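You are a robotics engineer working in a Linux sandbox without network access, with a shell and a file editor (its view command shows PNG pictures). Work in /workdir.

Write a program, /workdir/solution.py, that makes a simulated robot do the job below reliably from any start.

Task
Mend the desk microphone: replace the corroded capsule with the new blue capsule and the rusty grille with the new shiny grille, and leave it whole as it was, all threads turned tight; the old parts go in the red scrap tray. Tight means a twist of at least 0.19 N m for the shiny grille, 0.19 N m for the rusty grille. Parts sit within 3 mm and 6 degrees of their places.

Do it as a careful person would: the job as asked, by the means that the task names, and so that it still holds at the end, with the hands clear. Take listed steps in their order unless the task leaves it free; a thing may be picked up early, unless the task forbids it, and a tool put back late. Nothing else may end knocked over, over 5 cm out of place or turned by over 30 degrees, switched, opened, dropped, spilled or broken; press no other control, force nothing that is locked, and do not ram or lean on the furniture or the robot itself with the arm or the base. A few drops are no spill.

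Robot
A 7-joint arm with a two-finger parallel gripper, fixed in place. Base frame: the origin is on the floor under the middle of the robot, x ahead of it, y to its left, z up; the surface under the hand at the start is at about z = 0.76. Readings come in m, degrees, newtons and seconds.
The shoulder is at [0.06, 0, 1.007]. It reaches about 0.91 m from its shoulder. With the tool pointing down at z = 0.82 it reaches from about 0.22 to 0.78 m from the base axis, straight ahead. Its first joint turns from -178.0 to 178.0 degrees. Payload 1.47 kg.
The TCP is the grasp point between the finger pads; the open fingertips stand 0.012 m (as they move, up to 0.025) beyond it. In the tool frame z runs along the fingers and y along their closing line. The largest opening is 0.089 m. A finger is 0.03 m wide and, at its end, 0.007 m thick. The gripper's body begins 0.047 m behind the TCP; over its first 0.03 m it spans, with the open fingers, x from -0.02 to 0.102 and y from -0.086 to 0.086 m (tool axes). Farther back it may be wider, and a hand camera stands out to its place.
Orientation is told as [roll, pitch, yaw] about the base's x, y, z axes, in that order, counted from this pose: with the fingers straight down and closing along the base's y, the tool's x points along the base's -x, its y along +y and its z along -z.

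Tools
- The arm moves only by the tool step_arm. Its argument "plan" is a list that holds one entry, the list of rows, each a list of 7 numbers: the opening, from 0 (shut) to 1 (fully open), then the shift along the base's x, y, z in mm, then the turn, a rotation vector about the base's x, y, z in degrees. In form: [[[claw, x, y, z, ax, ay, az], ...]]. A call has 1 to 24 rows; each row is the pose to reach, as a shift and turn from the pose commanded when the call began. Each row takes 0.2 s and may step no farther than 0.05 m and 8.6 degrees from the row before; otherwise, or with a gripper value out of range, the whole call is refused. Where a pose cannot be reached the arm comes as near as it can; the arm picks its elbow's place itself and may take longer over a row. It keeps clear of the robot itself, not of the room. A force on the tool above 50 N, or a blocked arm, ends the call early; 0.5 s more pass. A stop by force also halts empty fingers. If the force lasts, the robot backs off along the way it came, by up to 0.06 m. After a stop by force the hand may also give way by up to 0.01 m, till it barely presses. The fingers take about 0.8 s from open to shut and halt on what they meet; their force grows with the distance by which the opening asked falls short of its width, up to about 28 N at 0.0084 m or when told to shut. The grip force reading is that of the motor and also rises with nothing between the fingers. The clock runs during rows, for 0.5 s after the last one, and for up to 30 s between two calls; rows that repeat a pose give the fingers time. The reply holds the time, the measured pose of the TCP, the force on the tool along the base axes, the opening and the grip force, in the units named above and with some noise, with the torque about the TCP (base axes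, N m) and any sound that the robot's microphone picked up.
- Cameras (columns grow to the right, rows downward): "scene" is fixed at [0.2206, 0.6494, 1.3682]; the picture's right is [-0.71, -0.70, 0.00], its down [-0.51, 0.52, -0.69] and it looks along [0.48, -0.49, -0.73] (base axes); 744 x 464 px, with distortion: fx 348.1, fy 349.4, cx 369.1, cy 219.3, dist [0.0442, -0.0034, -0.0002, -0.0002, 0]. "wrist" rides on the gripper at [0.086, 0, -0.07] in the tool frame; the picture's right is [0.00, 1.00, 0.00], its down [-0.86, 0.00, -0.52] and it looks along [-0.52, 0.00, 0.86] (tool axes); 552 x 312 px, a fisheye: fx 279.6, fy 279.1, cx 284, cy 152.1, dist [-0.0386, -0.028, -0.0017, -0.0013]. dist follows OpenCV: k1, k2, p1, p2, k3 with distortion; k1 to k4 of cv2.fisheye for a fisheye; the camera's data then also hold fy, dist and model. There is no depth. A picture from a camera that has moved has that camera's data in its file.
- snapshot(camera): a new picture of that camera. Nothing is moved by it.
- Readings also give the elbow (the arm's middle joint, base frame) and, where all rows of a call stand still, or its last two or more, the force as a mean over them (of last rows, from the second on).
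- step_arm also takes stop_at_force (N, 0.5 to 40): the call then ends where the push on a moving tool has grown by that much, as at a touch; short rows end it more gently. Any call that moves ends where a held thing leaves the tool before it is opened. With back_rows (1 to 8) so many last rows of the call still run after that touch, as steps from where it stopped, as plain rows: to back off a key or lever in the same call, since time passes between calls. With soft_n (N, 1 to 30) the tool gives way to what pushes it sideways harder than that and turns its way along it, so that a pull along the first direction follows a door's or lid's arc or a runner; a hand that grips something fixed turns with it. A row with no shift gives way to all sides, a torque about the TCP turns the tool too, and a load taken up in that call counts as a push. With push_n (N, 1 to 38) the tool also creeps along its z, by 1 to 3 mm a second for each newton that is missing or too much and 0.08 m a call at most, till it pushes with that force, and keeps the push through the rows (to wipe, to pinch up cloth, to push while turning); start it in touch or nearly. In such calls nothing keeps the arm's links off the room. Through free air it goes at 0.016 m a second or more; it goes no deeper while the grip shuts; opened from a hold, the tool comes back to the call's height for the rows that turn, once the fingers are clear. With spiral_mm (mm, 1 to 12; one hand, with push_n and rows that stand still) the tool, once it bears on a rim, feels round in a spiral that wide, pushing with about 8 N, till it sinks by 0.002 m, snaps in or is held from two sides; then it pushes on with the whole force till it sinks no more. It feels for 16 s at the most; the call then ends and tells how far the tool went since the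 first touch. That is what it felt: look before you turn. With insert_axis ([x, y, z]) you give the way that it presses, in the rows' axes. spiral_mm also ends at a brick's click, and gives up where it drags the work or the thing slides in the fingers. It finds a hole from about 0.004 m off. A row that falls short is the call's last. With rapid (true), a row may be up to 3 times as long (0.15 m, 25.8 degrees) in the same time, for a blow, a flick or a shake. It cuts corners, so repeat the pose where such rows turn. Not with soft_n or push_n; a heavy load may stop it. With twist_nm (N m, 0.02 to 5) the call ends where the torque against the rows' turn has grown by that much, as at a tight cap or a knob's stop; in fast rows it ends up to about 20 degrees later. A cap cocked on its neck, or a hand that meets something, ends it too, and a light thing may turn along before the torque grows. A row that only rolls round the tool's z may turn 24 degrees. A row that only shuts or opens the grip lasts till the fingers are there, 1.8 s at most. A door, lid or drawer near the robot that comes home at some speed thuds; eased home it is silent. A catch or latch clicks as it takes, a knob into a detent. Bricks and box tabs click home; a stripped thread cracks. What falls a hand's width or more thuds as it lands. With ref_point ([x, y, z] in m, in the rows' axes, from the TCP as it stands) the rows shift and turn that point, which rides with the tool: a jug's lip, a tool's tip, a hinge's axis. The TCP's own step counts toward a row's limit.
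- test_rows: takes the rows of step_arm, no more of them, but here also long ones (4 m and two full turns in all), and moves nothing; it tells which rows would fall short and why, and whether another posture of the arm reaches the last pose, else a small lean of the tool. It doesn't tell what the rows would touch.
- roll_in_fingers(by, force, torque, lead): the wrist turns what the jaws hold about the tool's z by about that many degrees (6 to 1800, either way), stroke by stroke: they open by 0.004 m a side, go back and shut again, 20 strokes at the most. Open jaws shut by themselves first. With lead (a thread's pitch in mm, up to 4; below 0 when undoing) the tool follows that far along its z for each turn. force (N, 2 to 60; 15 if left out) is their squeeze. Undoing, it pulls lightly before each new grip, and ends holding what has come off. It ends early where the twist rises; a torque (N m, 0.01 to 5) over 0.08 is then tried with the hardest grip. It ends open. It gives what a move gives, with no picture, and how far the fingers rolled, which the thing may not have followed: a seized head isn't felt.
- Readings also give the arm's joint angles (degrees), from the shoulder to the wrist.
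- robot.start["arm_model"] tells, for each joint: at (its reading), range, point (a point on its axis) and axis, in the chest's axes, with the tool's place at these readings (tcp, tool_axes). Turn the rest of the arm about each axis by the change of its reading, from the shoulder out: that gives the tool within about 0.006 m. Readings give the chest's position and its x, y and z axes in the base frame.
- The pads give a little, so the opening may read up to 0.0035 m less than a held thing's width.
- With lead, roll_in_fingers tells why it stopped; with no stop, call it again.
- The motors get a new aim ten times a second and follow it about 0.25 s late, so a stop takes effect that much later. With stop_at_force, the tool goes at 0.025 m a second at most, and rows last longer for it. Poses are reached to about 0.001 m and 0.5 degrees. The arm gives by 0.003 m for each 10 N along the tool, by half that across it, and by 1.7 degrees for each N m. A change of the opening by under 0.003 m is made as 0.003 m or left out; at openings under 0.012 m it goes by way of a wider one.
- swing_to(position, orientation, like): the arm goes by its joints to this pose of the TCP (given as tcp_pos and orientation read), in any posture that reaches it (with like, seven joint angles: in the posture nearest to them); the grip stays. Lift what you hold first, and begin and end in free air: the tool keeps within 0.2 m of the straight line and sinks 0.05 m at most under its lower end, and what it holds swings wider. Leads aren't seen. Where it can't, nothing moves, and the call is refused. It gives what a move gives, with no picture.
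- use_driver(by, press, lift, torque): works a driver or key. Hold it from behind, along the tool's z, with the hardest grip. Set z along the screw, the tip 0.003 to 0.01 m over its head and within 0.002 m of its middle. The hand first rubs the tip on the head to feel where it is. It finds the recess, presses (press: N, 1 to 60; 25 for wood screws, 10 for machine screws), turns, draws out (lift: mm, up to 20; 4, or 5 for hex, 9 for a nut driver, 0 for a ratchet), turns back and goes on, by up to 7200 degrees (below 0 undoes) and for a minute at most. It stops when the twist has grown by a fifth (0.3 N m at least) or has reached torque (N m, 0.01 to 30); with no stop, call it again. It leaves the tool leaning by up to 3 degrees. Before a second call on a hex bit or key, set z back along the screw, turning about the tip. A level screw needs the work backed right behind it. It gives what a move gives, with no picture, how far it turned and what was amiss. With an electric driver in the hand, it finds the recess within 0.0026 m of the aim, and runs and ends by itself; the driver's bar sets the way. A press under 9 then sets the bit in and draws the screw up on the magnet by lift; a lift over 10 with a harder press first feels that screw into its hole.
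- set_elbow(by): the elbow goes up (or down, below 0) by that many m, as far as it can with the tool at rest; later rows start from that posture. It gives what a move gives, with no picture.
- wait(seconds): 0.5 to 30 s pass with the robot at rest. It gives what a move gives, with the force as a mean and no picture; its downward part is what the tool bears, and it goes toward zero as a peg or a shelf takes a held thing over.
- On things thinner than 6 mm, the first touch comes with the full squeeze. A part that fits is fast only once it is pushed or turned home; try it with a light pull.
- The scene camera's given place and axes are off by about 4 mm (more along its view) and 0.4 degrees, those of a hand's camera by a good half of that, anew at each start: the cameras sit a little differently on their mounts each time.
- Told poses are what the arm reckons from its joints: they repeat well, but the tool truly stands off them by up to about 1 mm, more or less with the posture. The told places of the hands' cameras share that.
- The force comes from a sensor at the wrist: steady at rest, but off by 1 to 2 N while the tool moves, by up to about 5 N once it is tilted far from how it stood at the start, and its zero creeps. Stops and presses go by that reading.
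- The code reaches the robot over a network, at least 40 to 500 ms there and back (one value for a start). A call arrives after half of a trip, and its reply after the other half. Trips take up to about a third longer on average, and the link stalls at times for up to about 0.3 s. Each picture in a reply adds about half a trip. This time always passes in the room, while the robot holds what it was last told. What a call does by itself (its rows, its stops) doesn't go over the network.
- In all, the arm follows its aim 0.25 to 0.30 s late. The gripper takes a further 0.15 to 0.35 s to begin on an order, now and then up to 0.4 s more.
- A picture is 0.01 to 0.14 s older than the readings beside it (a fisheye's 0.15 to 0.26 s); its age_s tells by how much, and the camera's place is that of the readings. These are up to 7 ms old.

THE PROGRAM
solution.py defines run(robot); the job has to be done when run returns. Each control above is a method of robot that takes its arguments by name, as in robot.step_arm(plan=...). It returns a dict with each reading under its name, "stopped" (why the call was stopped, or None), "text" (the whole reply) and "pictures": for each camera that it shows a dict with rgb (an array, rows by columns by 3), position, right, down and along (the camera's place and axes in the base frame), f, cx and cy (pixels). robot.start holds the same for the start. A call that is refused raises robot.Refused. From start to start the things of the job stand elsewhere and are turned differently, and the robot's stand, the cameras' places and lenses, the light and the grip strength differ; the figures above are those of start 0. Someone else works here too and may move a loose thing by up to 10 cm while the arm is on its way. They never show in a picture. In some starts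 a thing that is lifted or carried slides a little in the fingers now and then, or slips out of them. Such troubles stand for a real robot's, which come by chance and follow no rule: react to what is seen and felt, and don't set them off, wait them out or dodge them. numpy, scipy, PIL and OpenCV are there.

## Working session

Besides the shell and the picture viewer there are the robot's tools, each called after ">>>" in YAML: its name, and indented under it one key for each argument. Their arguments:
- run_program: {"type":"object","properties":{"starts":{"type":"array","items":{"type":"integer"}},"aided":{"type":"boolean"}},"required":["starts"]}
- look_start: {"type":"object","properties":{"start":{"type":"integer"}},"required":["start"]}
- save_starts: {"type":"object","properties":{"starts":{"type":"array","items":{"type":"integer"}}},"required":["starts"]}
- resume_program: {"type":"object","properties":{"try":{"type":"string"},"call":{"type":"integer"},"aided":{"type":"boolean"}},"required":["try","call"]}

Start 0 reads:
clock: 0.0
tcp_pos: [0.39, 0.3349, 1.1369]
orientation: [0.1, 0.0, 0.2]
wrist_force: [0.0, 0.0, 0.0]
wrist_torque: [0.0, 0.0, 0.0]
width: 0.0888
finger_force: 0.1
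joint angles: [42.7, 0.1, 2.7, 88.8, 0.1, 91.0, -134.8]
elbow: [0.097, 0.0378, 1.3001]
chest position: [0.0, -0.0002, 1.007]
chest axes: [[1.0, 0.0004, 0.0], [-0.0004, 1.0, 0.0], [0.0, 0.0, 1.0]]
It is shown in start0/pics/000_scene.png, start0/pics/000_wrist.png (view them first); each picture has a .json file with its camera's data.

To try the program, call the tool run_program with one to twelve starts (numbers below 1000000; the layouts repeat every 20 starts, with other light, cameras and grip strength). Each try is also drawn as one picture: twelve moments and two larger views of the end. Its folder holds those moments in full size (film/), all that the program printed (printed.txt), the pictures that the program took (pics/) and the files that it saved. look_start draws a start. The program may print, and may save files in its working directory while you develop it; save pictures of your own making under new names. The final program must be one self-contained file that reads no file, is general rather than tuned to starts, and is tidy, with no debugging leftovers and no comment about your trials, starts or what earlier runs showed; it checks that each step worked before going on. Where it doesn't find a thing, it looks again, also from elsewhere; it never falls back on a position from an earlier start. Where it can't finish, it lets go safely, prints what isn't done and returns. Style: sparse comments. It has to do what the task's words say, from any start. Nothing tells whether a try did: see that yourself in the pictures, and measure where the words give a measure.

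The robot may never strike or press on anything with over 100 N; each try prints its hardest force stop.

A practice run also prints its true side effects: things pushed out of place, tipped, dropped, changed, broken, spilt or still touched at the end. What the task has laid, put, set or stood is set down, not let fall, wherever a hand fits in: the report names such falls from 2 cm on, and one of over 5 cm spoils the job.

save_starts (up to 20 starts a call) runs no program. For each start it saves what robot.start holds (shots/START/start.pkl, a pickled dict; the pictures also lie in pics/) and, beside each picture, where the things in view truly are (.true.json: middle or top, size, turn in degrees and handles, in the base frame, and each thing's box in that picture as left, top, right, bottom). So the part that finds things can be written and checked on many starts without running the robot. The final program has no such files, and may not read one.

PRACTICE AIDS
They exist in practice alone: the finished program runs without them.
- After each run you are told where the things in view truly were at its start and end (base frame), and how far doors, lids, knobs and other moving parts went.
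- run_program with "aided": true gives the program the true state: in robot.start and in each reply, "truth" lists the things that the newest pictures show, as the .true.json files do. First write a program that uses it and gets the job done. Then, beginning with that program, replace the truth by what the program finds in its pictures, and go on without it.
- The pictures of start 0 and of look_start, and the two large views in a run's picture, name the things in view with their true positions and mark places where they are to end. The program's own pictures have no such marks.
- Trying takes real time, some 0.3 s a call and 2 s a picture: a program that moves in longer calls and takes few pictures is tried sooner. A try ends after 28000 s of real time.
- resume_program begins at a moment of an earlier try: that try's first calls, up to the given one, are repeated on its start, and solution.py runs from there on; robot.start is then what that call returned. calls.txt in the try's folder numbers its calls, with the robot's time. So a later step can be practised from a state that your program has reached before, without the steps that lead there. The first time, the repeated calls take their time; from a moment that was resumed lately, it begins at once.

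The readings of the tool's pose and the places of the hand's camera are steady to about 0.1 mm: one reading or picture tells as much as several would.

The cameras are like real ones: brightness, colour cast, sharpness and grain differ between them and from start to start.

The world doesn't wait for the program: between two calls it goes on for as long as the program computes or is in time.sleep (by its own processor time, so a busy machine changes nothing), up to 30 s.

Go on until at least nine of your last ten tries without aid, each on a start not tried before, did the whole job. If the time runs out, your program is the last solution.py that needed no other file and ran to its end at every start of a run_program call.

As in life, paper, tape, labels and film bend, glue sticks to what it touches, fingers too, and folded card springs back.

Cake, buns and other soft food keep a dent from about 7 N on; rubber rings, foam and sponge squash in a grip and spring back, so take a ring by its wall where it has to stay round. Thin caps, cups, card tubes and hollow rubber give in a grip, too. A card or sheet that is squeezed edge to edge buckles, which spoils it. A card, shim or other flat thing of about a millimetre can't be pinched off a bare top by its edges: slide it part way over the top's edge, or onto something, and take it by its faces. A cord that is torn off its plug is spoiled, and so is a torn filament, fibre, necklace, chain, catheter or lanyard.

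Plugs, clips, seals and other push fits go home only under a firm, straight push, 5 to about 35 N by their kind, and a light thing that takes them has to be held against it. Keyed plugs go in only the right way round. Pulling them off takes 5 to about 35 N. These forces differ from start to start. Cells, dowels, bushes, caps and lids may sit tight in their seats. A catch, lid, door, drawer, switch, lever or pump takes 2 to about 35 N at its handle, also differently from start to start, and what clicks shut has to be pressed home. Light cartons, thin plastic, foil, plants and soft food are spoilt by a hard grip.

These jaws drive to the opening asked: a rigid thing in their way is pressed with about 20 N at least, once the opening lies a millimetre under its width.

```bash
cd /workdir; ls -laR . | head -50; cat start0/pics/*.json
```

```text
.:
total 16
drwxr-xr-x  4 agent agent 4096 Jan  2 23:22 .
drwxr-xr-x 22 root  root  4096 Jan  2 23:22 ..
drwxr-xr-x  2 agent agent 4096 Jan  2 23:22 pics
drwxr-xr-x  3 agent agent 4096 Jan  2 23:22 start0

./pics:
total 8
drwxr-xr-x 2 agent agent 4096 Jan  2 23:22 .
drwxr-xr-x 4 agent agent 4096 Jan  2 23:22 ..

./start0:
total 12
drwxr-xr-x 3 agent agent 4096 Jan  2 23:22 .
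drwxr-xr-x 4 agent agent 4096 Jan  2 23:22 ..
drwxr-xr-x 2 agent agent 4096 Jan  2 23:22 pics

./start0/pics:
total 776
drwxr-xr-x 2 agent agent   4096 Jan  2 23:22 .
drwxr-xr-x 3 agent agent   4096 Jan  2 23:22 ..
-rw-r--r-- 1 agent agent    279 Jan  1  1970 000_scene.json
-rw-r--r-- 1 agent agent 493163 Jan  1  1970 000_scene.png
-rw-r--r-- 1 agent agent    273 Jan  1  1970 000_wrist.json
-rw-r--r-- 1 agent agent 279654 Jan  1  1970 000_wrist.png
{"position": [0.2206, 0.6494, 1.3682], "right": [-0.7101, -0.7041, 0.0], "down": [-0.5109, 0.5153, -0.6881], "along": [0.4845, -0.4886, -0.7256], "f": 348.1, "cx": 369.1, "cy": 219.3, "fy": 349.4, "dist": [0.0442, -0.0034, -0.0002, -0.0002, 0], "model": "radial", "age_s": 0.041}{"position": [0.3052, 0.3346, 1.2074], "right": [-0.0034, 1.0, 0.0004], "down": [0.8563, 0.0027, 0.5165], "along": [0.5165, 0.0021, -0.8563], "f": 279.6, "cx": 284.0, "cy": 152.1, "fy": 279.1, "dist": [-0.0386, -0.028, -0.0017, -0.0013], "model": "fisheye", "age_s": 0.166}
```

View /workdir/start0/pics/000_scene.png

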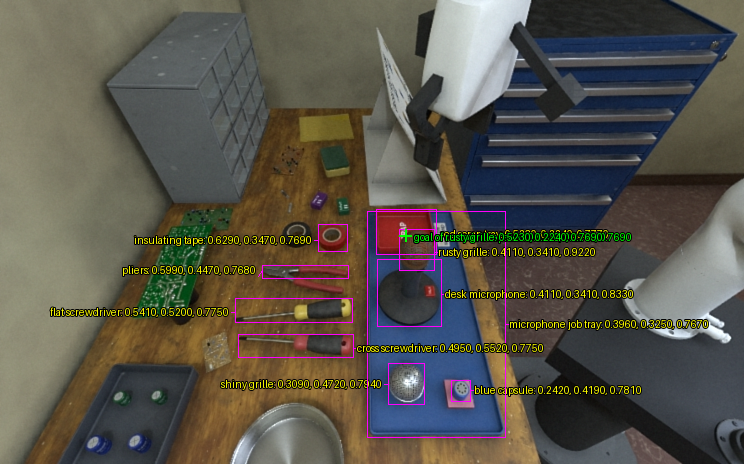

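View /workdir/start0/pics/000_wrist.png

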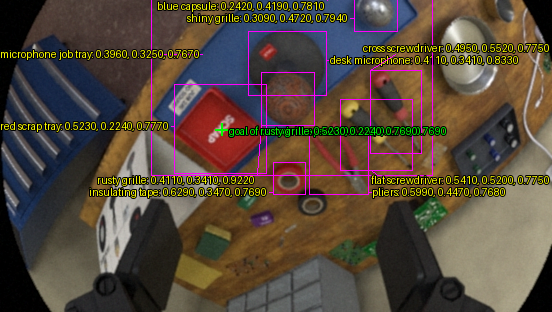

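>>> save_starts:
  starts: [0,1,2,3,4,5,6,7,8,9,10,11,12,13,14,15,16,17,18,19]

```text
shots/0: start.pkl, pics/000_scene.true.json, pics/000_wrist.true.json
shots/1: start.pkl, pics/000_scene.true.json, pics/000_wrist.true.json
shots/2: start.pkl, pics/000_scene.true.json, pics/000_wrist.true.json
shots/3: start.pkl, pics/000_scene.true.json, pics/000_wrist.true.json
shots/4: start.pkl, pics/000_scene.true.json, pics/000_wrist.true.json
shots/5: start.pkl, pics/000_scene.true.json, pics/000_wrist.true.json
shots/6: start.pkl, pics/000_scene.true.json, pics/000_wrist.true.json
shots/7: start.pkl, pics/000_scene.true.json, pics/000_wrist.true.json
shots/8: start.pkl, pics/000_scene.true.json, pics/000_wrist.true.json
shots/9: start.pkl, pics/000_scene.true.json, pics/000_wrist.true.json
shots/10: start.pkl, pics/000_scene.true.json, pics/000_wrist.true.json
shots/11: start.pkl, pics/000_scene.true.json, pics/000_wrist.true.json
shots/12: start.pkl, pics/000_scene.true.json, pics/000_wrist.true.json
shots/13: start.pkl, pics/000_scene.true.json, pics/000_wrist.true.json
shots/14: start.pkl, pics/000_scene.true.json, pics/000_wrist.true.json
shots/15: start.pkl, pics/000_scene.true.json, pics/000_wrist.true.json
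shots/16: start.pkl, pics/000_scene.true.json, pics/000_wrist.true.json
shots/17: start.pkl, pics/000_scene.true.json, pics/000_wrist.true.json
shots/18: start.pkl, pics/000_scene.true.json, pics/000_wrist.true.json
shots/19: start.pkl, pics/000_scene.true.json, pics/000_wrist.true.json
```

```bash
cd /workdir; ls -R shots | head -30; ls pics | head; cat shots/0/pics/*.true.json; nproc; free -g; python3 -c "import cv2,scipy,numpy;print(cv2.__version__,scipy.__version__,numpy.__version__)"; pip list 2>/dev/null
```

```text
shots:
0
1
10
11
12
13
14
15
16
17
18
19
2
3
4
5
6
7
8
9

shots/0:
pics
start.pkl

shots/0/pics:
000_scene.json
000_scene.png
000_scene.true.json
{"time_s": 0.0, "things": [{"name": "blue capsule", "centre": [0.242, 0.419, 0.781], "size": [0.024, 0.024, 0.03], "yaw": -45.0, "tilt": 0, "foot_top_z": [0.766, 0.796], "box": [451, 380, 470, 401]}, {"name": "shiny grille", "centre": [0.309, 0.472, 0.794], "size": [0.055, 0.055, 0.058], "yaw": -45.0, "tilt": 0, "foot_top_z": [0.765, 0.823], "box": [388, 363, 424, 404]}, {"name": "rusty grille", "centre": [0.411, 0.341, 0.922], "size": [0.055, 0.055, 0.058], "yaw": -45.0, "tilt": 0, "foot_top_z": [0.893, 0.951], "box": [399, 229, 434, 270]}, {"name": "mic scrap", "top": [0.523, 0.224, 0.769], "size": [0.109, 0.119], "yaw": -45.0}, {"name": "desk microphone", "centre": [0.411, 0.341, 0.833], "size": [0.12, 0.12, 0.137], "yaw": -45.0, "tilt": 0, "foot_top_z": [0.765, 0.902], "box": [377, 259, 441, 326]}, {"name": "microphone job tray", "centre": [0.396, 0.325, 0.767], "size": [0.46, 0.2, 0.014], "yaw": -45.0, "tilt": 0, "foot_top_z": [0.76, 0.774], "box": [367, 211, 505, 437]}, {"name": "red scrap tray", "centre": [0.523, 0.224, 0.777], "size": [0.115, 0.125, 0.024], "yaw": -45.0, "tilt": 0, "foot_top_z": [0.765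, 0.789], "box": [376, 209, 436, 254]}, {"name": "flat screwdriver", "centre": [0.541, 0.52, 0.775], "size": [0.214, 0.034, 0.031], "yaw": 50.0, "tilt": 0, "foot_top_z": [0.76, 0.791], "handles": [[0.502, 0.474, 0.775]], "box": [235, 298, 352, 322]}, {"name": "cross screwdriver", "centre": [0.495, 0.552, 0.775], "size": [0.204, 0.034, 0.031], "yaw": 39.0, "tilt": 0, "foot_top_z": [0.76, 0.791], "handles": [[0.451, 0.516, 0.775]], "box": [238, 334, 353, 357]}, {"name": "pliers", "centre": [0.599, 0.447, 0.768], "size": [0.173, 0.04, 0.016], "yaw": 35.0, "tilt": 1, "foot_top_z": [0.758, 0.777], "handles": [[0.561, 0.43, 0.767]], "box": [262, 265, 348, 278]}, {"name": "insulating tape", "centre": [0.629, 0.347, 0.769], "size": [0.062, 0.062, 0.019], "yaw": -45.0, "tilt": 0, "foot_top_z": [0.76, 0.779], "box": [318, 224, 347, 251]}]}{"time_s": 0.0, "things": [{"name": "blue capsule", "centre": [0.242, 0.419, 0.781], "size": [0.024, 0.024, 0.03], "yaw": -45.0, "tilt": 0, "foot_top_z": [0.766, 0.796], "box": [331, -43, 352, -25]}, {"name": "shiny grille", "centre": [0.309, 0.472, 0.794], "size": [0.055, 0.055, 0.058], "yaw": -45.0, "tilt": 0, "foot_top_z": [0.765, 0.823], "box": [354, -10, 397, 31]}, {"name": "rusty grille", "centre": [0.411, 0.341, 0.922], "size": [0.055, 0.055, 0.058], "yaw": -45.0, "tilt": 0, "foot_top_z": [0.893, 0.951], "box": [261, 72, 314, 125]}, {"name": "mic scrap", "top": [0.523, 0.224, 0.769], "size": [0.109, 0.119], "yaw": -45.0}, {"name": "desk microphone", "centre": [0.411, 0.341, 0.833], "size": [0.12, 0.12, 0.137], "yaw": -45.0, "tilt": 0, "foot_top_z": [0.765, 0.902], "box": [248, 31, 326, 95]}, {"name": "microphone job tray", "centre": [0.396, 0.325, 0.767], "size": [0.46, 0.2, 0.014], "yaw": -45.0, "tilt": 0, "foot_top_z": [0.76, 0.774], "box":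 [151, -66, 432, 175]}, {"name": "red scrap tray", "centre": [0.523, 0.224, 0.777], "size": [0.115, 0.125, 0.024], "yaw": -45.0, "tilt": 0, "foot_top_z": [0.765, 0.789], "box": [174, 84, 266, 173]}, {"name": "flat screwdriver", "centre": [0.541, 0.52, 0.775], "size": [0.214, 0.034, 0.031], "yaw": 50.0, "tilt": 0, "foot_top_z": [0.76, 0.791], "handles": [[0.502, 0.474, 0.775]], "box": [340, 99, 412, 170]}, {"name": "cross screwdriver", "centre": [0.495, 0.552, 0.775], "size": [0.204, 0.034, 0.031], "yaw": 39.0, "tilt": 0, "foot_top_z": [0.76, 0.791], "handles": [[0.451, 0.516, 0.775]], "box": [370, 70, 421, 153]}, {"name": "pliers", "centre": [0.599, 0.447, 0.768], "size": [0.173, 0.04, 0.016], "yaw": 35.0, "tilt": 1, "foot_top_z": [0.758, 0.777], "handles": [[0.561, 0.43, 0.767]], "box": [309, 134, 368, 194]}, {"name": "insulating tape", "centre": [0.629, 0.347, 0.769], "size": [0.062, 0.062, 0.019], "yaw": -45.0, "tilt": 0, "foot_top_z": [0.76, 0.779], "box": [273, 162, 305, 194]}]}2
               total        used        free      shared  buff/cache   available
Mem:               3           0           3           0           0           3
Swap:              0           0           0
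4.12.0 1.16.1 2.3.5
```

```bash
cd /workdir; cat > tools_dump.py <<'E'
import pickle,json,numpy as np
for s in range(20):
    d=pickle.load(open(f'shots/{s}/start.pkl','rb'))
    if s==0:
        for k,v in d.items():
            if k!='pictures': print(k,v)
        print({k:(v if k!='rgb' else v.shape) for k,v in d['pictures']['wrist'].items()})
    T={}
    for c in('scene','wrist'):
        for t in json.load(open(f'shots/{s}/pics/000_{c}.true.json'))['things']: T[t['name']]=t
    print(s,d['tcp_pos'],d['orientation'],d['pictures']['scene']['position'],d['pictures']['scene']['rgb'].shape,d['pictures']['scene']['f'],d['pictures']['wrist']['f'],d['pictures']['wrist']['rgb'].shape, d.get('chest_pos'))
    for n in T:
        if n in('blue capsule','shiny grille','rusty grille','desk microphone','red scrap tray','microphone job tray'): print('   ',n,T[n]['centre'],T[n]['size'],T[n]['yaw'],T[n]['foot_top_z'])
    print('   ',[n for n in T if n not in('blue capsule','shiny grille','rusty grille','desk microphone','red scrap tray','microphone job tray')])
E
python3 tools_dump.py
python3 - <<'E'
import cv2,numpy as np
for c in('scene','wrist'):
  for k in range(2 if c=='wrist' else 4):
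    n=10 if c=='wrist' else 6
    ims=[cv2.imread(f'/workdir/shots/{s%20}/pics/000_{c}.png') for s in range(k*n,k*n+n)]
    h,w=ims[0].shape[:2]
    ims=[cv2.resize(i,(w,h)) for i in ims]
    cv2.imwrite(f'/tmp/m_{c}{k}.png',np.vstack([np.hstack(ims[i:i+2]) for i in range(0,n,2)]))
E
```

```text
stopped None
text clock: 0.0
tcp_pos: [0.39, 0.3349, 1.1369]
orientation: [0.1, 0.0, 0.2]
wrist_force: [0.0, 0.0, 0.0]
wrist_torque: [0.0, 0.0, 0.0]
width: 0.0888
finger_force: 0.1
joint angles: [42.7, 0.1, 2.7, 88.8, 0.1, 91.0, -134.8]
elbow: [0.097, 0.0378, 1.3001]
chest position: [0.0, -0.0002, 1.007]
chest axes: [[1.0, 0.0004, 0.0], [-0.0004, 1.0, 0.0], [0.0, 0.0, 1.0]]
clock 0.0
tcp_pos [0.39, 0.3349, 1.1369]
orientation [0.1, 0.0, 0.2]
wrist_force [0.0, 0.0, 0.0]
wrist_torque [0.0, 0.0, 0.0]
width 0.0888
finger_force 0.1
joint angles [42.7, 0.1, 2.7, 88.8, 0.1, 91.0, -134.8]
elbow [0.097, 0.0378, 1.3001]
chest position [0.0, -0.0002, 1.007]
chest axes [[1.0, 0.0004, 0.0], [-0.0004, 1.0, 0.0], [0.0, 0.0, 1.0]]
arm_model {'at': [42.7, 0.09, 2.68, 88.84, 0.06, 91.03, -134.83], 'range': [[-175.0, 175.0], [-116.0, 118.0], [-175.0, 175.0], [-3.0, 181.0], [-175.0, 175.0], [-95.0, 178.0], [-175.0, 175.0]], 'point': [[0.06, 0.0, 0.0], [0.06, 0.0, 0.0], [0.0603, 0.0003, 0.293], [0.0972, 0.0377, 0.2929], [0.3367, 0.2804, 0.3768], [0.3367, 0.2804, 0.3768], [0.3901, 0.3346, 0.2798]], 'axis': [[0.0, 0.0, 1.0], [-0.6782, 0.7349, 0.0], [0.0012, 0.0011, 1.0], [-0.7118, 0.7024, 0.0001], [0.7023, 0.7117, 0.0186], [-0.7118, 0.7024, 0.0011], [-0.0004, 0.0011, -1.0]], 'slides': [False, False, False, False, False, False, False], 'tcp': [0.39, 0.3348, 0.13], 'tool_axes': [[-1.0, -0.0038, 0.0004], [-0.0038, 1.0, 0.0011], [-0.0004, 0.0011, -1.0]]}
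{'position': array([0.3052, 0.3346, 1.2074]), 'right': array([-3.4e-03,  1.0e+00,  4.0e-04]), 'down': array([0.8563, 0.0027, 0.5165]), 'along': array([ 0.5165,  0.0021, -0.8563]), 'f': 279.6, 'cx': 284.0, 'cy': 152.1, 'fy': 279.1, 'dist': array([-0.0386, -0.028 , -0.0017, -0.0013]), 'model': 'fisheye', 'age_s': 0.166, 'rgb': (312, 552, 3)}
0 [0.39, 0.3349, 1.1369] [0.1, 0.0, 0.2] [0.2206 0.6494 1.3682] (464, 744, 3) 348.1 279.6 (312, 552, 3) None
    blue capsule [0.242, 0.419, 0.781] [0.024, 0.024, 0.03] -45.0 [0.766, 0.796]
    shiny grille [0.309, 0.472, 0.794] [0.055, 0.055, 0.058] -45.0 [0.765, 0.823]
    rusty grille [0.411, 0.341, 0.922] [0.055, 0.055, 0.058] -45.0 [0.893, 0.951]
    desk microphone [0.411, 0.341, 0.833] [0.12, 0.12, 0.137] -45.0 [0.765, 0.902]
    microphone job tray [0.396, 0.325, 0.767] [0.46, 0.2, 0.014] -45.0 [0.76, 0.774]
    red scrap tray [0.523, 0.224, 0.777] [0.115, 0.125, 0.024] -45.0 [0.765, 0.789]
    ['mic scrap', 'flat screwdriver', 'cross screwdriver', 'pliers', 'insulating tape']
1 [0.087, 0.4451, 1.1821] [0.0, 0.0, 0.0] [ 0.5572 -0.8472  1.9252] (464, 744, 3) 605.1 279.6 (312, 552, 3) None
    blue capsule [0.243, 0.349, 0.781] [0.024, 0.024, 0.03] -45.0 [0.766, 0.796]
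    shiny grille [0.309, 0.401, 0.794] [0.055, 0.055, 0.058] -45.0 [0.765, 0.823]
    rusty grille [0.412, 0.27, 0.922] [0.055, 0.055, 0.058] -45.0 [0.893, 0.951]
    ['mic scrap']
2 [0.471, 0.2513, 1.1314] [0.0, 0.0, 0.0] [-0.2859  0.2486  1.522 ] (464, 744, 3) 642.1 279.6 (312, 552, 3) None
    blue capsule [0.207, 0.525, 0.781] [0.024, 0.024, 0.03] -45.0 [0.766, 0.796]
    shiny grille [0.273, 0.578, 0.794] [0.055, 0.055, 0.058] -45.0 [0.765, 0.823]
    rusty grille [0.376, 0.447, 0.922] [0.055, 0.055, 0.058] -45.0 [0.893, 0.951]
    red scrap tray [0.488, 0.33, 0.777] [0.115, 0.125, 0.024] -45.0 [0.765, 0.789]
    desk microphone [0.376, 0.447, 0.833] [0.12, 0.12, 0.137] -45.0 [0.765, 0.902]
    microphone job tray [0.36, 0.431, 0.767] [0.46, 0.2, 0.014] -45.0 [0.76, 0.774]
    ['mic scrap', 'microphone leaflet', 'block battery', 'insulating tape']
3 [0.1777, 0.3435, 1.0947] [0.0, 0.0, 0.0] [ 0.7631 -0.6031  1.2309] (464, 744, 3) 546.3 279.6 (312, 552, 3) None
    blue capsule [0.242, 0.561, 0.781] [0.024, 0.024, 0.03] -45.0 [0.766, 0.796]
    shiny grille [0.309, 0.613, 0.794] [0.055, 0.055, 0.058] -45.0 [0.765, 0.823]
    rusty grille [0.411, 0.482, 0.922] [0.055, 0.055, 0.058] -45.0 [0.893, 0.951]
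    desk microphone [0.411, 0.482, 0.833] [0.12, 0.12, 0.137] -45.0 [0.765, 0.902]
    microphone job tray [0.396, 0.467, 0.767] [0.46, 0.2, 0.014] -45.0 [0.76, 0.774]
    ['mic scrap']
4 [0.0669, 0.4349, 1.1098] [0.0, 0.0, 0.0] [ 0.5797 -0.5055  1.6321] (464, 744, 3) 499.3 279.6 (312, 552, 3) None
    blue capsule [0.313, 0.49, 0.781] [0.024, 0.024, 0.03] -45.0 [0.766, 0.796]
    shiny grille [0.38, 0.543, 0.794] [0.055, 0.055, 0.058] -45.0 [0.765, 0.823]
    rusty grille [0.482, 0.412, 0.922] [0.055, 0.055, 0.058] -45.0 [0.893, 0.951]
    ['mic scrap']
5 [0.366, 0.0974, 1.1249] [0.1, 0.2, 0.2] [0.2201 0.4996 1.5279] (464, 744, 3) 265.8 279.6 (312, 552, 3) None
    blue capsule [0.313, 0.49, 0.781] [0.024, 0.024, 0.03] -45.0 [0.766, 0.796]
    shiny grille [0.38, 0.543, 0.794] [0.055, 0.055, 0.058] -45.0 [0.765, 0.823]
    rusty grille [0.482, 0.412, 0.922] [0.055, 0.055, 0.058] -45.0 [0.893, 0.951]
    ['mic scrap']
6 [0.3311, 0.3234, 1.173] [0.0, 0.0, 0.0] [0.4003 0.4997 1.528 ] (464, 744, 3) 331.2 279.6 (312, 552, 3) None
    blue capsule [0.242, 0.49, 0.781] [0.024, 0.024, 0.03] -45.0 [0.766, 0.796]
    shiny grille [0.309, 0.542, 0.794] [0.055, 0.055, 0.058] -45.0 [0.765, 0.823]
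    rusty grille [0.411, 0.412, 0.922] [0.055, 0.055, 0.058] -45.0 [0.893, 0.951]
    desk microphone [0.411, 0.412, 0.833] [0.12, 0.12, 0.137] -45.0 [0.765, 0.902]
    microphone job tray [0.396, 0.396, 0.767] [0.46, 0.2, 0.014] -45.0 [0.76, 0.774]
    red scrap tray [0.523, 0.294, 0.777] [0.115, 0.125, 0.024] -45.0 [0.765, 0.789]
    ['mic scrap']
7 [0.3168, 0.2506, 1.1513] [0.0, 0.0, 0.1] [ 0.5009 -0.6772  1.4176] (464, 744, 3) 556.0 279.6 (312, 552, 3) None
    blue capsule [0.278, 0.455, 0.781] [0.024, 0.024, 0.03] -45.0 [0.766, 0.796]
    shiny grille [0.344, 0.507, 0.794] [0.055, 0.055, 0.058] -45.0 [0.765, 0.823]
    rusty grille [0.447, 0.376, 0.922] [0.055, 0.055, 0.058] -45.0 [0.893, 0.951]
    desk microphone [0.447, 0.376, 0.833] [0.12, 0.12, 0.137] -45.0 [0.765, 0.902]
    microphone job tray [0.431, 0.361, 0.767] [0.46, 0.2, 0.014] -45.0 [0.76, 0.774]
    ['mic scrap']
8 [-0.0696, 0.4639, 1.0954] [0.0, 0.0, 0.1] [0.3996 0.4993 1.5282] (464, 744, 3) 271.5 279.6 (312, 552, 3) None
    blue capsule [0.101, 0.49, 0.781] [0.024, 0.024, 0.03] -45.0 [0.766, 0.796]
    shiny grille [0.167, 0.542, 0.794] [0.055, 0.055, 0.058] -45.0 [0.765, 0.823]
    rusty grille [0.27, 0.412, 0.922] [0.055, 0.055, 0.058] -45.0 [0.893, 0.951]
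    ['mic scrap']
9 [0.3844, 0.0744, 1.0877] [0.1, 0.0, 0.0] [0.4005 0.4995 1.5282] (464, 744, 3) 289.1 279.6 (312, 552, 3) None
    blue capsule [0.348, 0.455, 0.781] [0.024, 0.024, 0.03] -45.0 [0.766, 0.796]
    shiny grille [0.415, 0.507, 0.794] [0.055, 0.055, 0.058] -45.0 [0.765, 0.823]
    rusty grille [0.517, 0.376, 0.922] [0.055, 0.055, 0.058] -45.0 [0.893, 0.951]
    desk microphone [0.517, 0.376, 0.833] [0.12, 0.12, 0.137] -45.0 [0.765, 0.902]
    red scrap tray [0.629, 0.259, 0.777] [0.115, 0.125, 0.024] -45.0 [0.765, 0.789]
    microphone job tray [0.502, 0.361, 0.767] [0.46, 0.2, 0.014] -45.0 [0.76, 0.774]
    ['mic scrap']
10 [0.287, 0.1434, 1.1752] [-0.1, 0.0, 0.1] [ 0.6982 -0.5905  1.4138] (464, 744, 3) 487.7 279.6 (312, 552, 3) None
    blue capsule [0.242, 0.49, 0.781] [0.024, 0.024, 0.03] -45.0 [0.766, 0.796]
    shiny grille [0.309, 0.542, 0.794] [0.055, 0.055, 0.058] -45.0 [0.765, 0.823]
    rusty grille [0.411, 0.412, 0.922] [0.055, 0.055, 0.058] -45.0 [0.893, 0.951]
    ['mic scrap']
11 [0.2974, 0.3096, 1.1759] [0.0, 0.0, 0.0] [ 1.4794 -0.0512  1.3448] (464, 744, 3) 476.1 279.6 (312, 552, 3) None
    blue capsule [0.313, 0.419, 0.781] [0.024, 0.024, 0.03] -45.0 [0.766, 0.796]
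    shiny grille [0.38, 0.472, 0.794] [0.055, 0.055, 0.058] -45.0 [0.765, 0.823]
    rusty grille [0.482, 0.341, 0.922] [0.055, 0.055, 0.058] -45.0 [0.893, 0.951]
    desk microphone [0.482, 0.341, 0.833] [0.12, 0.12, 0.137] -45.0 [0.765, 0.902]
    microphone job tray [0.467, 0.325, 0.767] [0.46, 0.2, 0.014] -45.0 [0.76, 0.774]
    ['mic scrap']
12 [0.1605, 0.3228, 1.0886] [0.0, 0.0, 0.1] [ 0.6053 -0.5353  1.4237] (464, 744, 3) 522.6 279.6 (312, 552, 3) None
    blue capsule [0.278, 0.596, 0.781] [0.024, 0.024, 0.03] -45.0 [0.766, 0.796]
    shiny grille [0.344, 0.649, 0.794] [0.055, 0.055, 0.058] -45.0 [0.765, 0.823]
    rusty grille [0.447, 0.518, 0.922] [0.055, 0.055, 0.058] -45.0 [0.893, 0.951]
    desk microphone [0.447, 0.518, 0.833] [0.12, 0.12, 0.137] -45.0 [0.765, 0.902]
    ['mic scrap']
13 [0.052, 0.522, 1.1066] [0.0, 0.0, 0.1] [1.2694 0.1249 1.6353] (464, 744, 3) 438.7 279.6 (312, 552, 3) None
    blue capsule [0.242, 0.49, 0.781] [0.024, 0.024, 0.03] -45.0 [0.766, 0.796]
    shiny grille [0.309, 0.542, 0.794] [0.055, 0.055, 0.058] -45.0 [0.765, 0.823]
    rusty grille [0.411, 0.412, 0.922] [0.055, 0.055, 0.058] -45.0 [0.893, 0.951]
    ['mic scrap']
14 [0.3965, 0.3579, 1.1002] [0.0, 0.0, 0.1] [0.0505 0.6499 1.528 ] (464, 744, 3) 361.5 279.6 (312, 552, 3) None
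    blue capsule [0.207, 0.384, 0.781] [0.024, 0.024, 0.03] -45.0 [0.766, 0.796]
    shiny grille [0.273, 0.436, 0.794] [0.055, 0.055, 0.058] -45.0 [0.765, 0.823]
    rusty grille [0.376, 0.306, 0.922] [0.055, 0.055, 0.058] -45.0 [0.893, 0.951]
    desk microphone [0.376, 0.306, 0.833] [0.12, 0.12, 0.137] -45.0 [0.765, 0.902]
    microphone job tray [0.361, 0.29, 0.767] [0.46, 0.2, 0.014] -45.0 [0.76, 0.774]
    red scrap tray [0.488, 0.188, 0.777] [0.115, 0.125, 0.024] -45.0 [0.765, 0.789]
    ['mic scrap', 'flat screwdriver', 'cross screwdriver', 'pliers', 'insulating tape', 'steel parts dish', 'block battery']
15 [0.3893, 0.0435, 1.1495] [0.0, 0.1, 0.2] [0.3996 0.4994 1.5281] (464, 744, 3) 325.8 279.6 (312, 552, 3) None
    blue capsule [0.278, 0.455, 0.781] [0.024, 0.024, 0.03] -45.0 [0.766, 0.796]
    shiny grille [0.344, 0.507, 0.794] [0.055, 0.055, 0.058] -45.0 [0.765, 0.823]
    rusty grille [0.447, 0.376, 0.922] [0.055, 0.055, 0.058] -45.0 [0.893, 0.951]
    ['mic scrap']
16 [0.2907, 0.3599, 1.1814] [0.0, 0.0, 0.1] [ 0.5785 -0.3642  1.6045] (464, 744, 3) 478.8 279.6 (312, 552, 3) None
    blue capsule [0.278, 0.596, 0.781] [0.024, 0.024, 0.03] -45.0 [0.766, 0.796]
    shiny grille [0.344, 0.649, 0.794] [0.055, 0.055, 0.058] -45.0 [0.765, 0.823]
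    rusty grille [0.447, 0.518, 0.922] [0.055, 0.055, 0.058] -45.0 [0.893, 0.951]
    desk microphone [0.447, 0.518, 0.833] [0.12, 0.12, 0.137] -45.0 [0.765, 0.902]
    ['mic scrap']
17 [0.4544, 0.0896, 1.1386] [0.1, -0.1, -0.1] [0.2208 0.5    1.5282] (464, 744, 3) 255.5 279.6 (312, 552, 3) None
    blue capsule [0.207, 0.525, 0.781] [0.024, 0.024, 0.03] -45.0 [0.766, 0.796]
    shiny grille [0.273, 0.578, 0.794] [0.055, 0.055, 0.058] -45.0 [0.765, 0.823]
    rusty grille [0.376, 0.447, 0.922] [0.055, 0.055, 0.058] -45.0 [0.893, 0.951]
    red scrap tray [0.488, 0.33, 0.777] [0.115, 0.125, 0.024] -45.0 [0.765, 0.789]
    ['mic scrap', 'microphone leaflet']
18 [0.386, 0.2099, 1.0923] [0.0, 0.0, 0.0] [ 0.5955 -0.4108  1.692 ] (464, 744, 3) 478.6 279.6 (312, 552, 3) None
    blue capsule [0.313, 0.49, 0.781] [0.024, 0.024, 0.03] -45.0 [0.766, 0.796]
    shiny grille [0.38, 0.543, 0.794] [0.055, 0.055, 0.058] -45.0 [0.765, 0.823]
    rusty grille [0.482, 0.412, 0.922] [0.055, 0.055, 0.058] -45.0 [0.893, 0.951]
    desk microphone [0.482, 0.412, 0.833] [0.12, 0.12, 0.137] -45.0 [0.765, 0.902]
    microphone job tray [0.467, 0.396, 0.767] [0.46, 0.2, 0.014] -45.0 [0.76, 0.774]
    red scrap tray [0.594, 0.294, 0.777] [0.115, 0.125, 0.024] -45.0 [0.765, 0.789]
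    ['mic scrap']
19 [0.1025, 0.4758, 1.0866] [0.0, 0.0, 0.0] [0.4002 0.6495 1.5281] (464, 744, 3) 302.0 279.6 (312, 552, 3) None
    blue capsule [0.207, 0.455, 0.781] [0.024, 0.024, 0.03] -45.0 [0.766, 0.796]
    shiny grille [0.274, 0.507, 0.794] [0.055, 0.055, 0.058] -45.0 [0.765, 0.823]
    rusty grille [0.376, 0.376, 0.922] [0.055, 0.055, 0.058] -45.0 [0.893, 0.951]
    desk microphone [0.376, 0.376, 0.833] [0.12, 0.12, 0.137] -45.0 [0.765, 0.902]
    microphone job tray [0.361, 0.361, 0.767] [0.46, 0.2, 0.014] -45.0 [0.76, 0.774]
    ['mic scrap', 'steel cup', 'steel parts dish']
```

View /tmp/m_scene0.png

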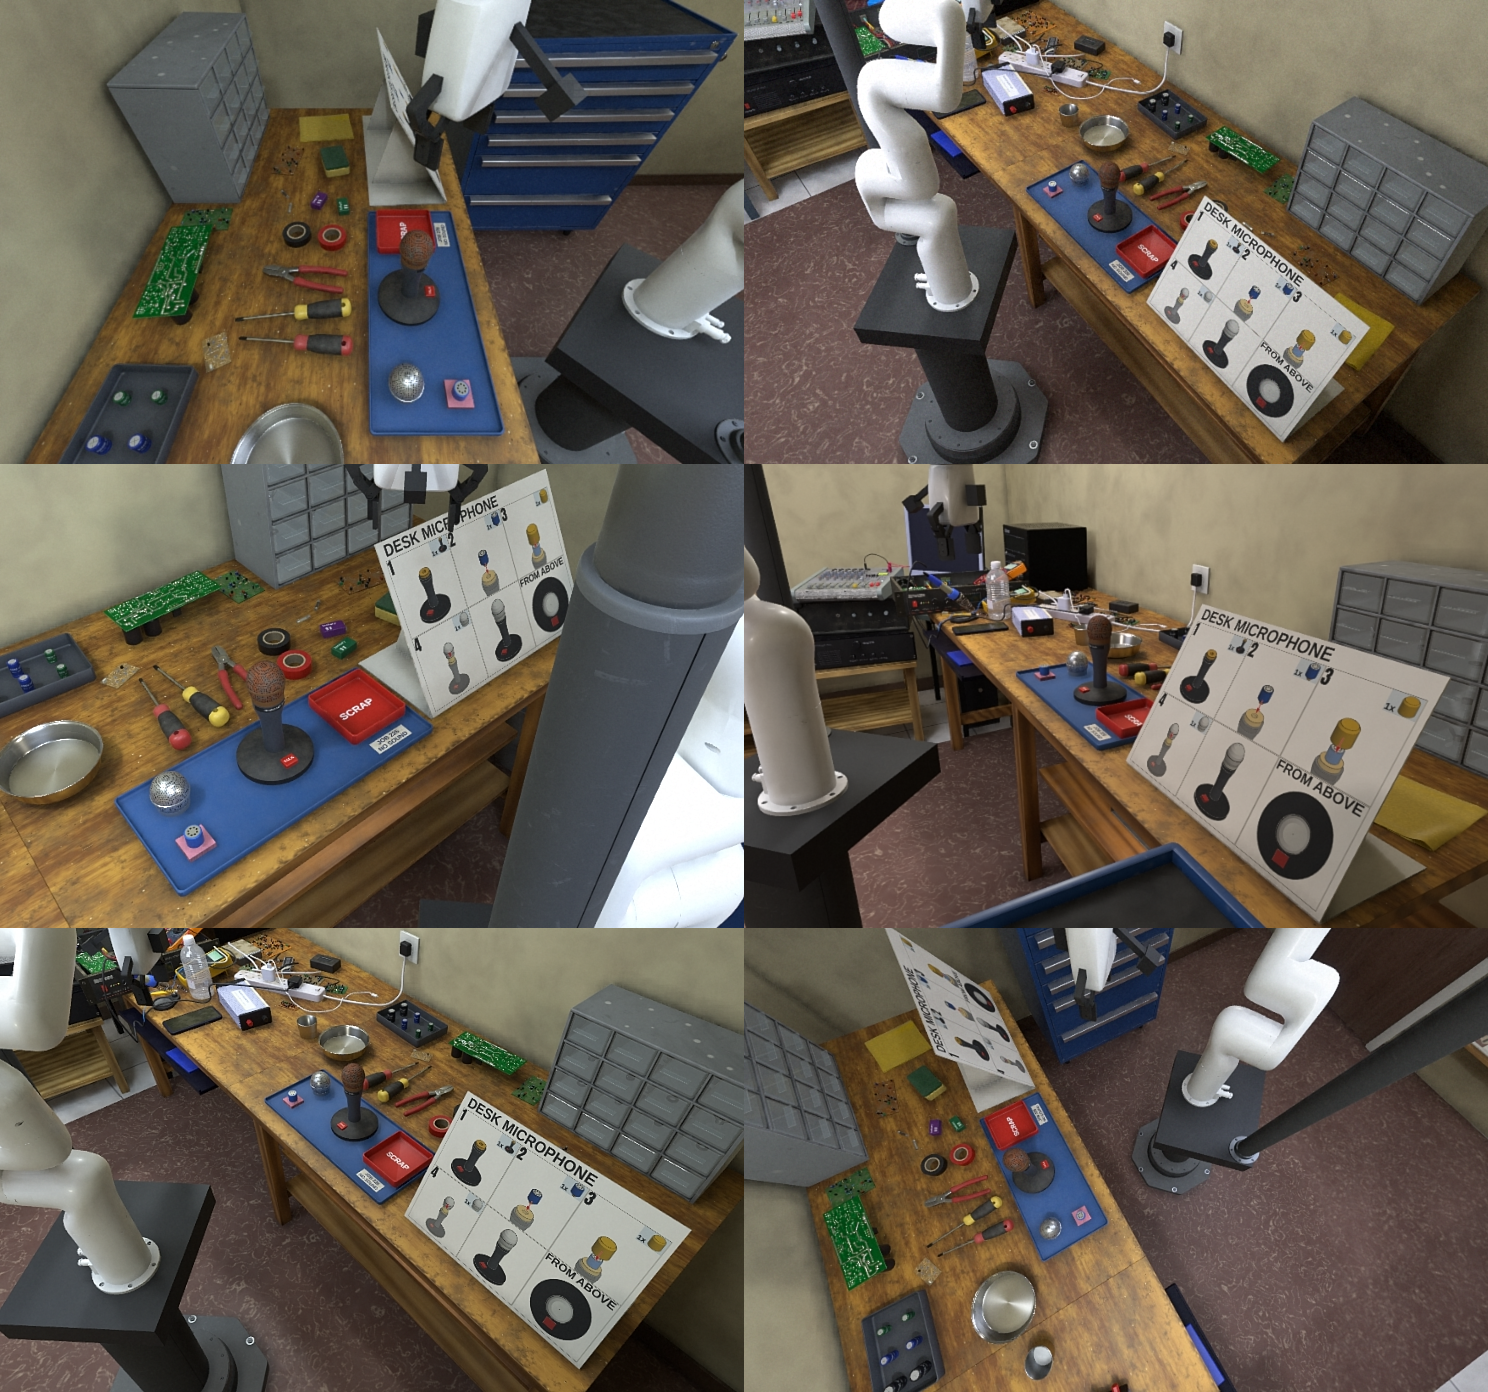

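View /tmp/m_wrist0.png

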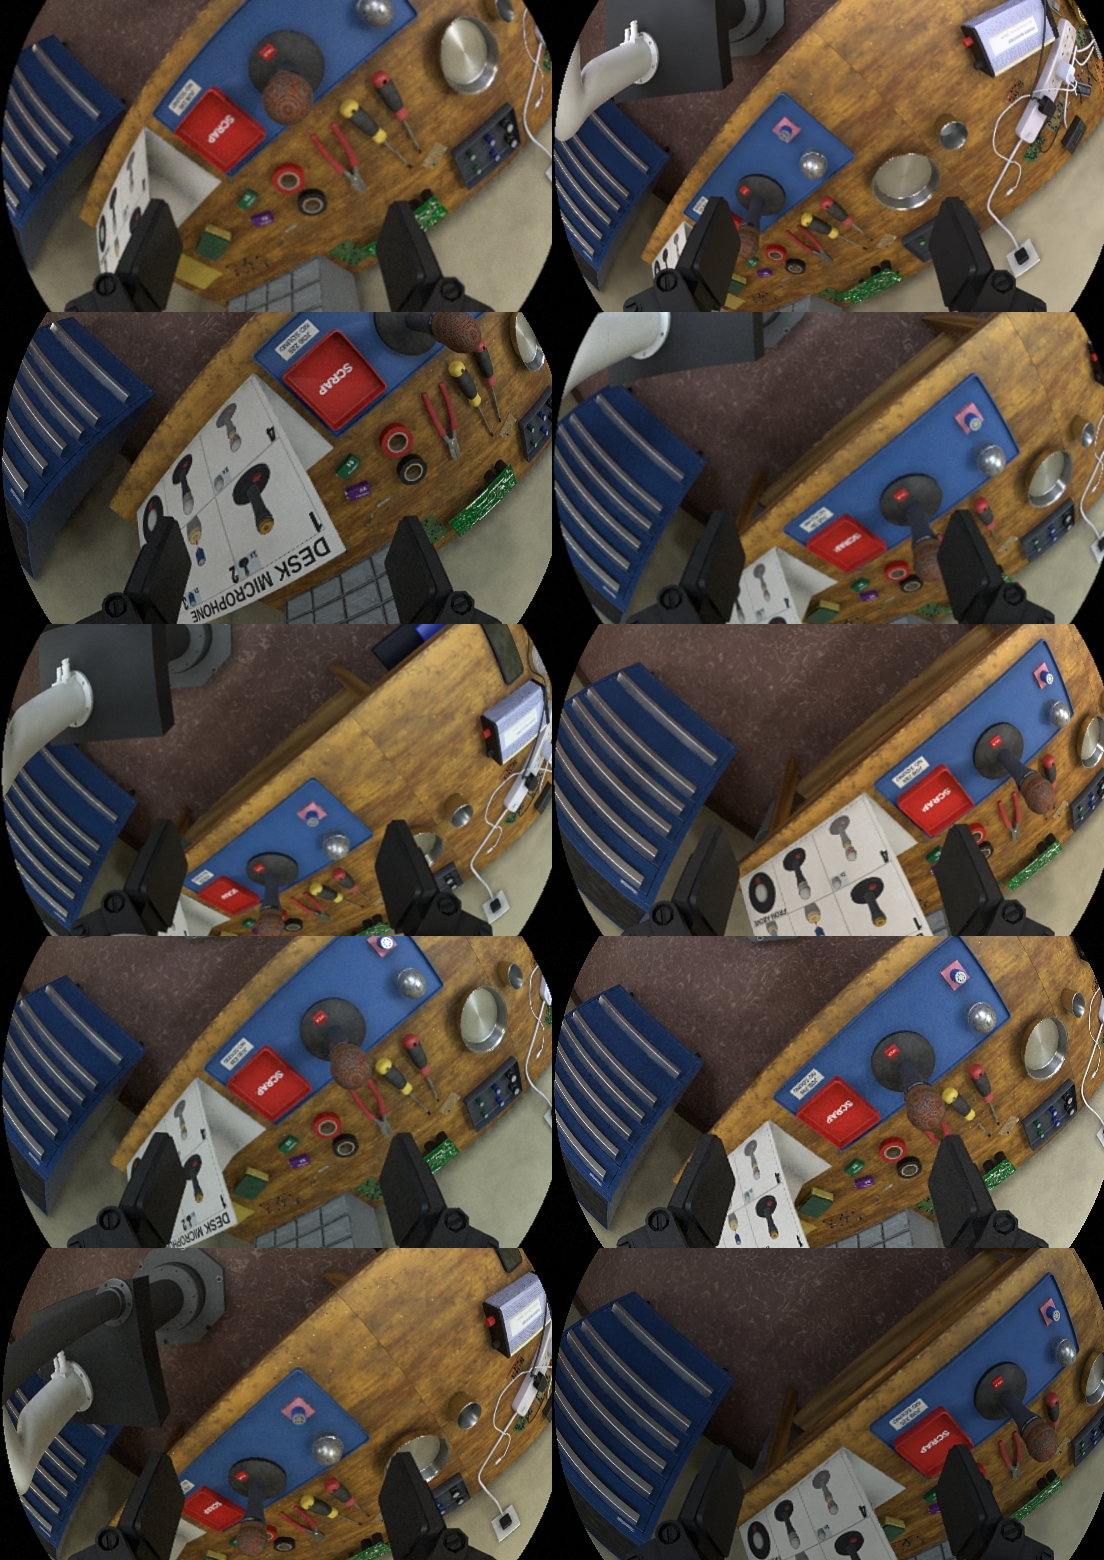

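```bash
cd /workdir; python3 - <<'E'
import cv2
i=cv2.imread('shots/3/pics/000_scene.png')[120:464,370:720]
cv2.imwrite('/tmp/a.png',cv2.resize(i,None,fx=4,fy=4,interpolation=cv2.INTER_CUBIC))
E
grep -o '{"name": "microphone leaflet[^}]*}' shots/2/pics/*true.json
```

```text
shots/2/pics/000_scene.true.json:{"name": "microphone leaflet", "centre": [0.697, 0.122, 0.893], "size": [0.42, 0.193, 0.265], "yaw": -45.0, "tilt": 0, "foot_top_z": [0.76, 1.025], "box": [358, 5, 574, 255]}
shots/2/pics/000_wrist.true.json:{"name": "microphone leaflet", "centre": [0.697, 0.122, 0.893], "size": [0.42, 0.193, 0.265], "yaw": -45.0, "tilt": 0, "foot_top_z": [0.76, 1.025], "box": [140, 62, 346, 338]}
```

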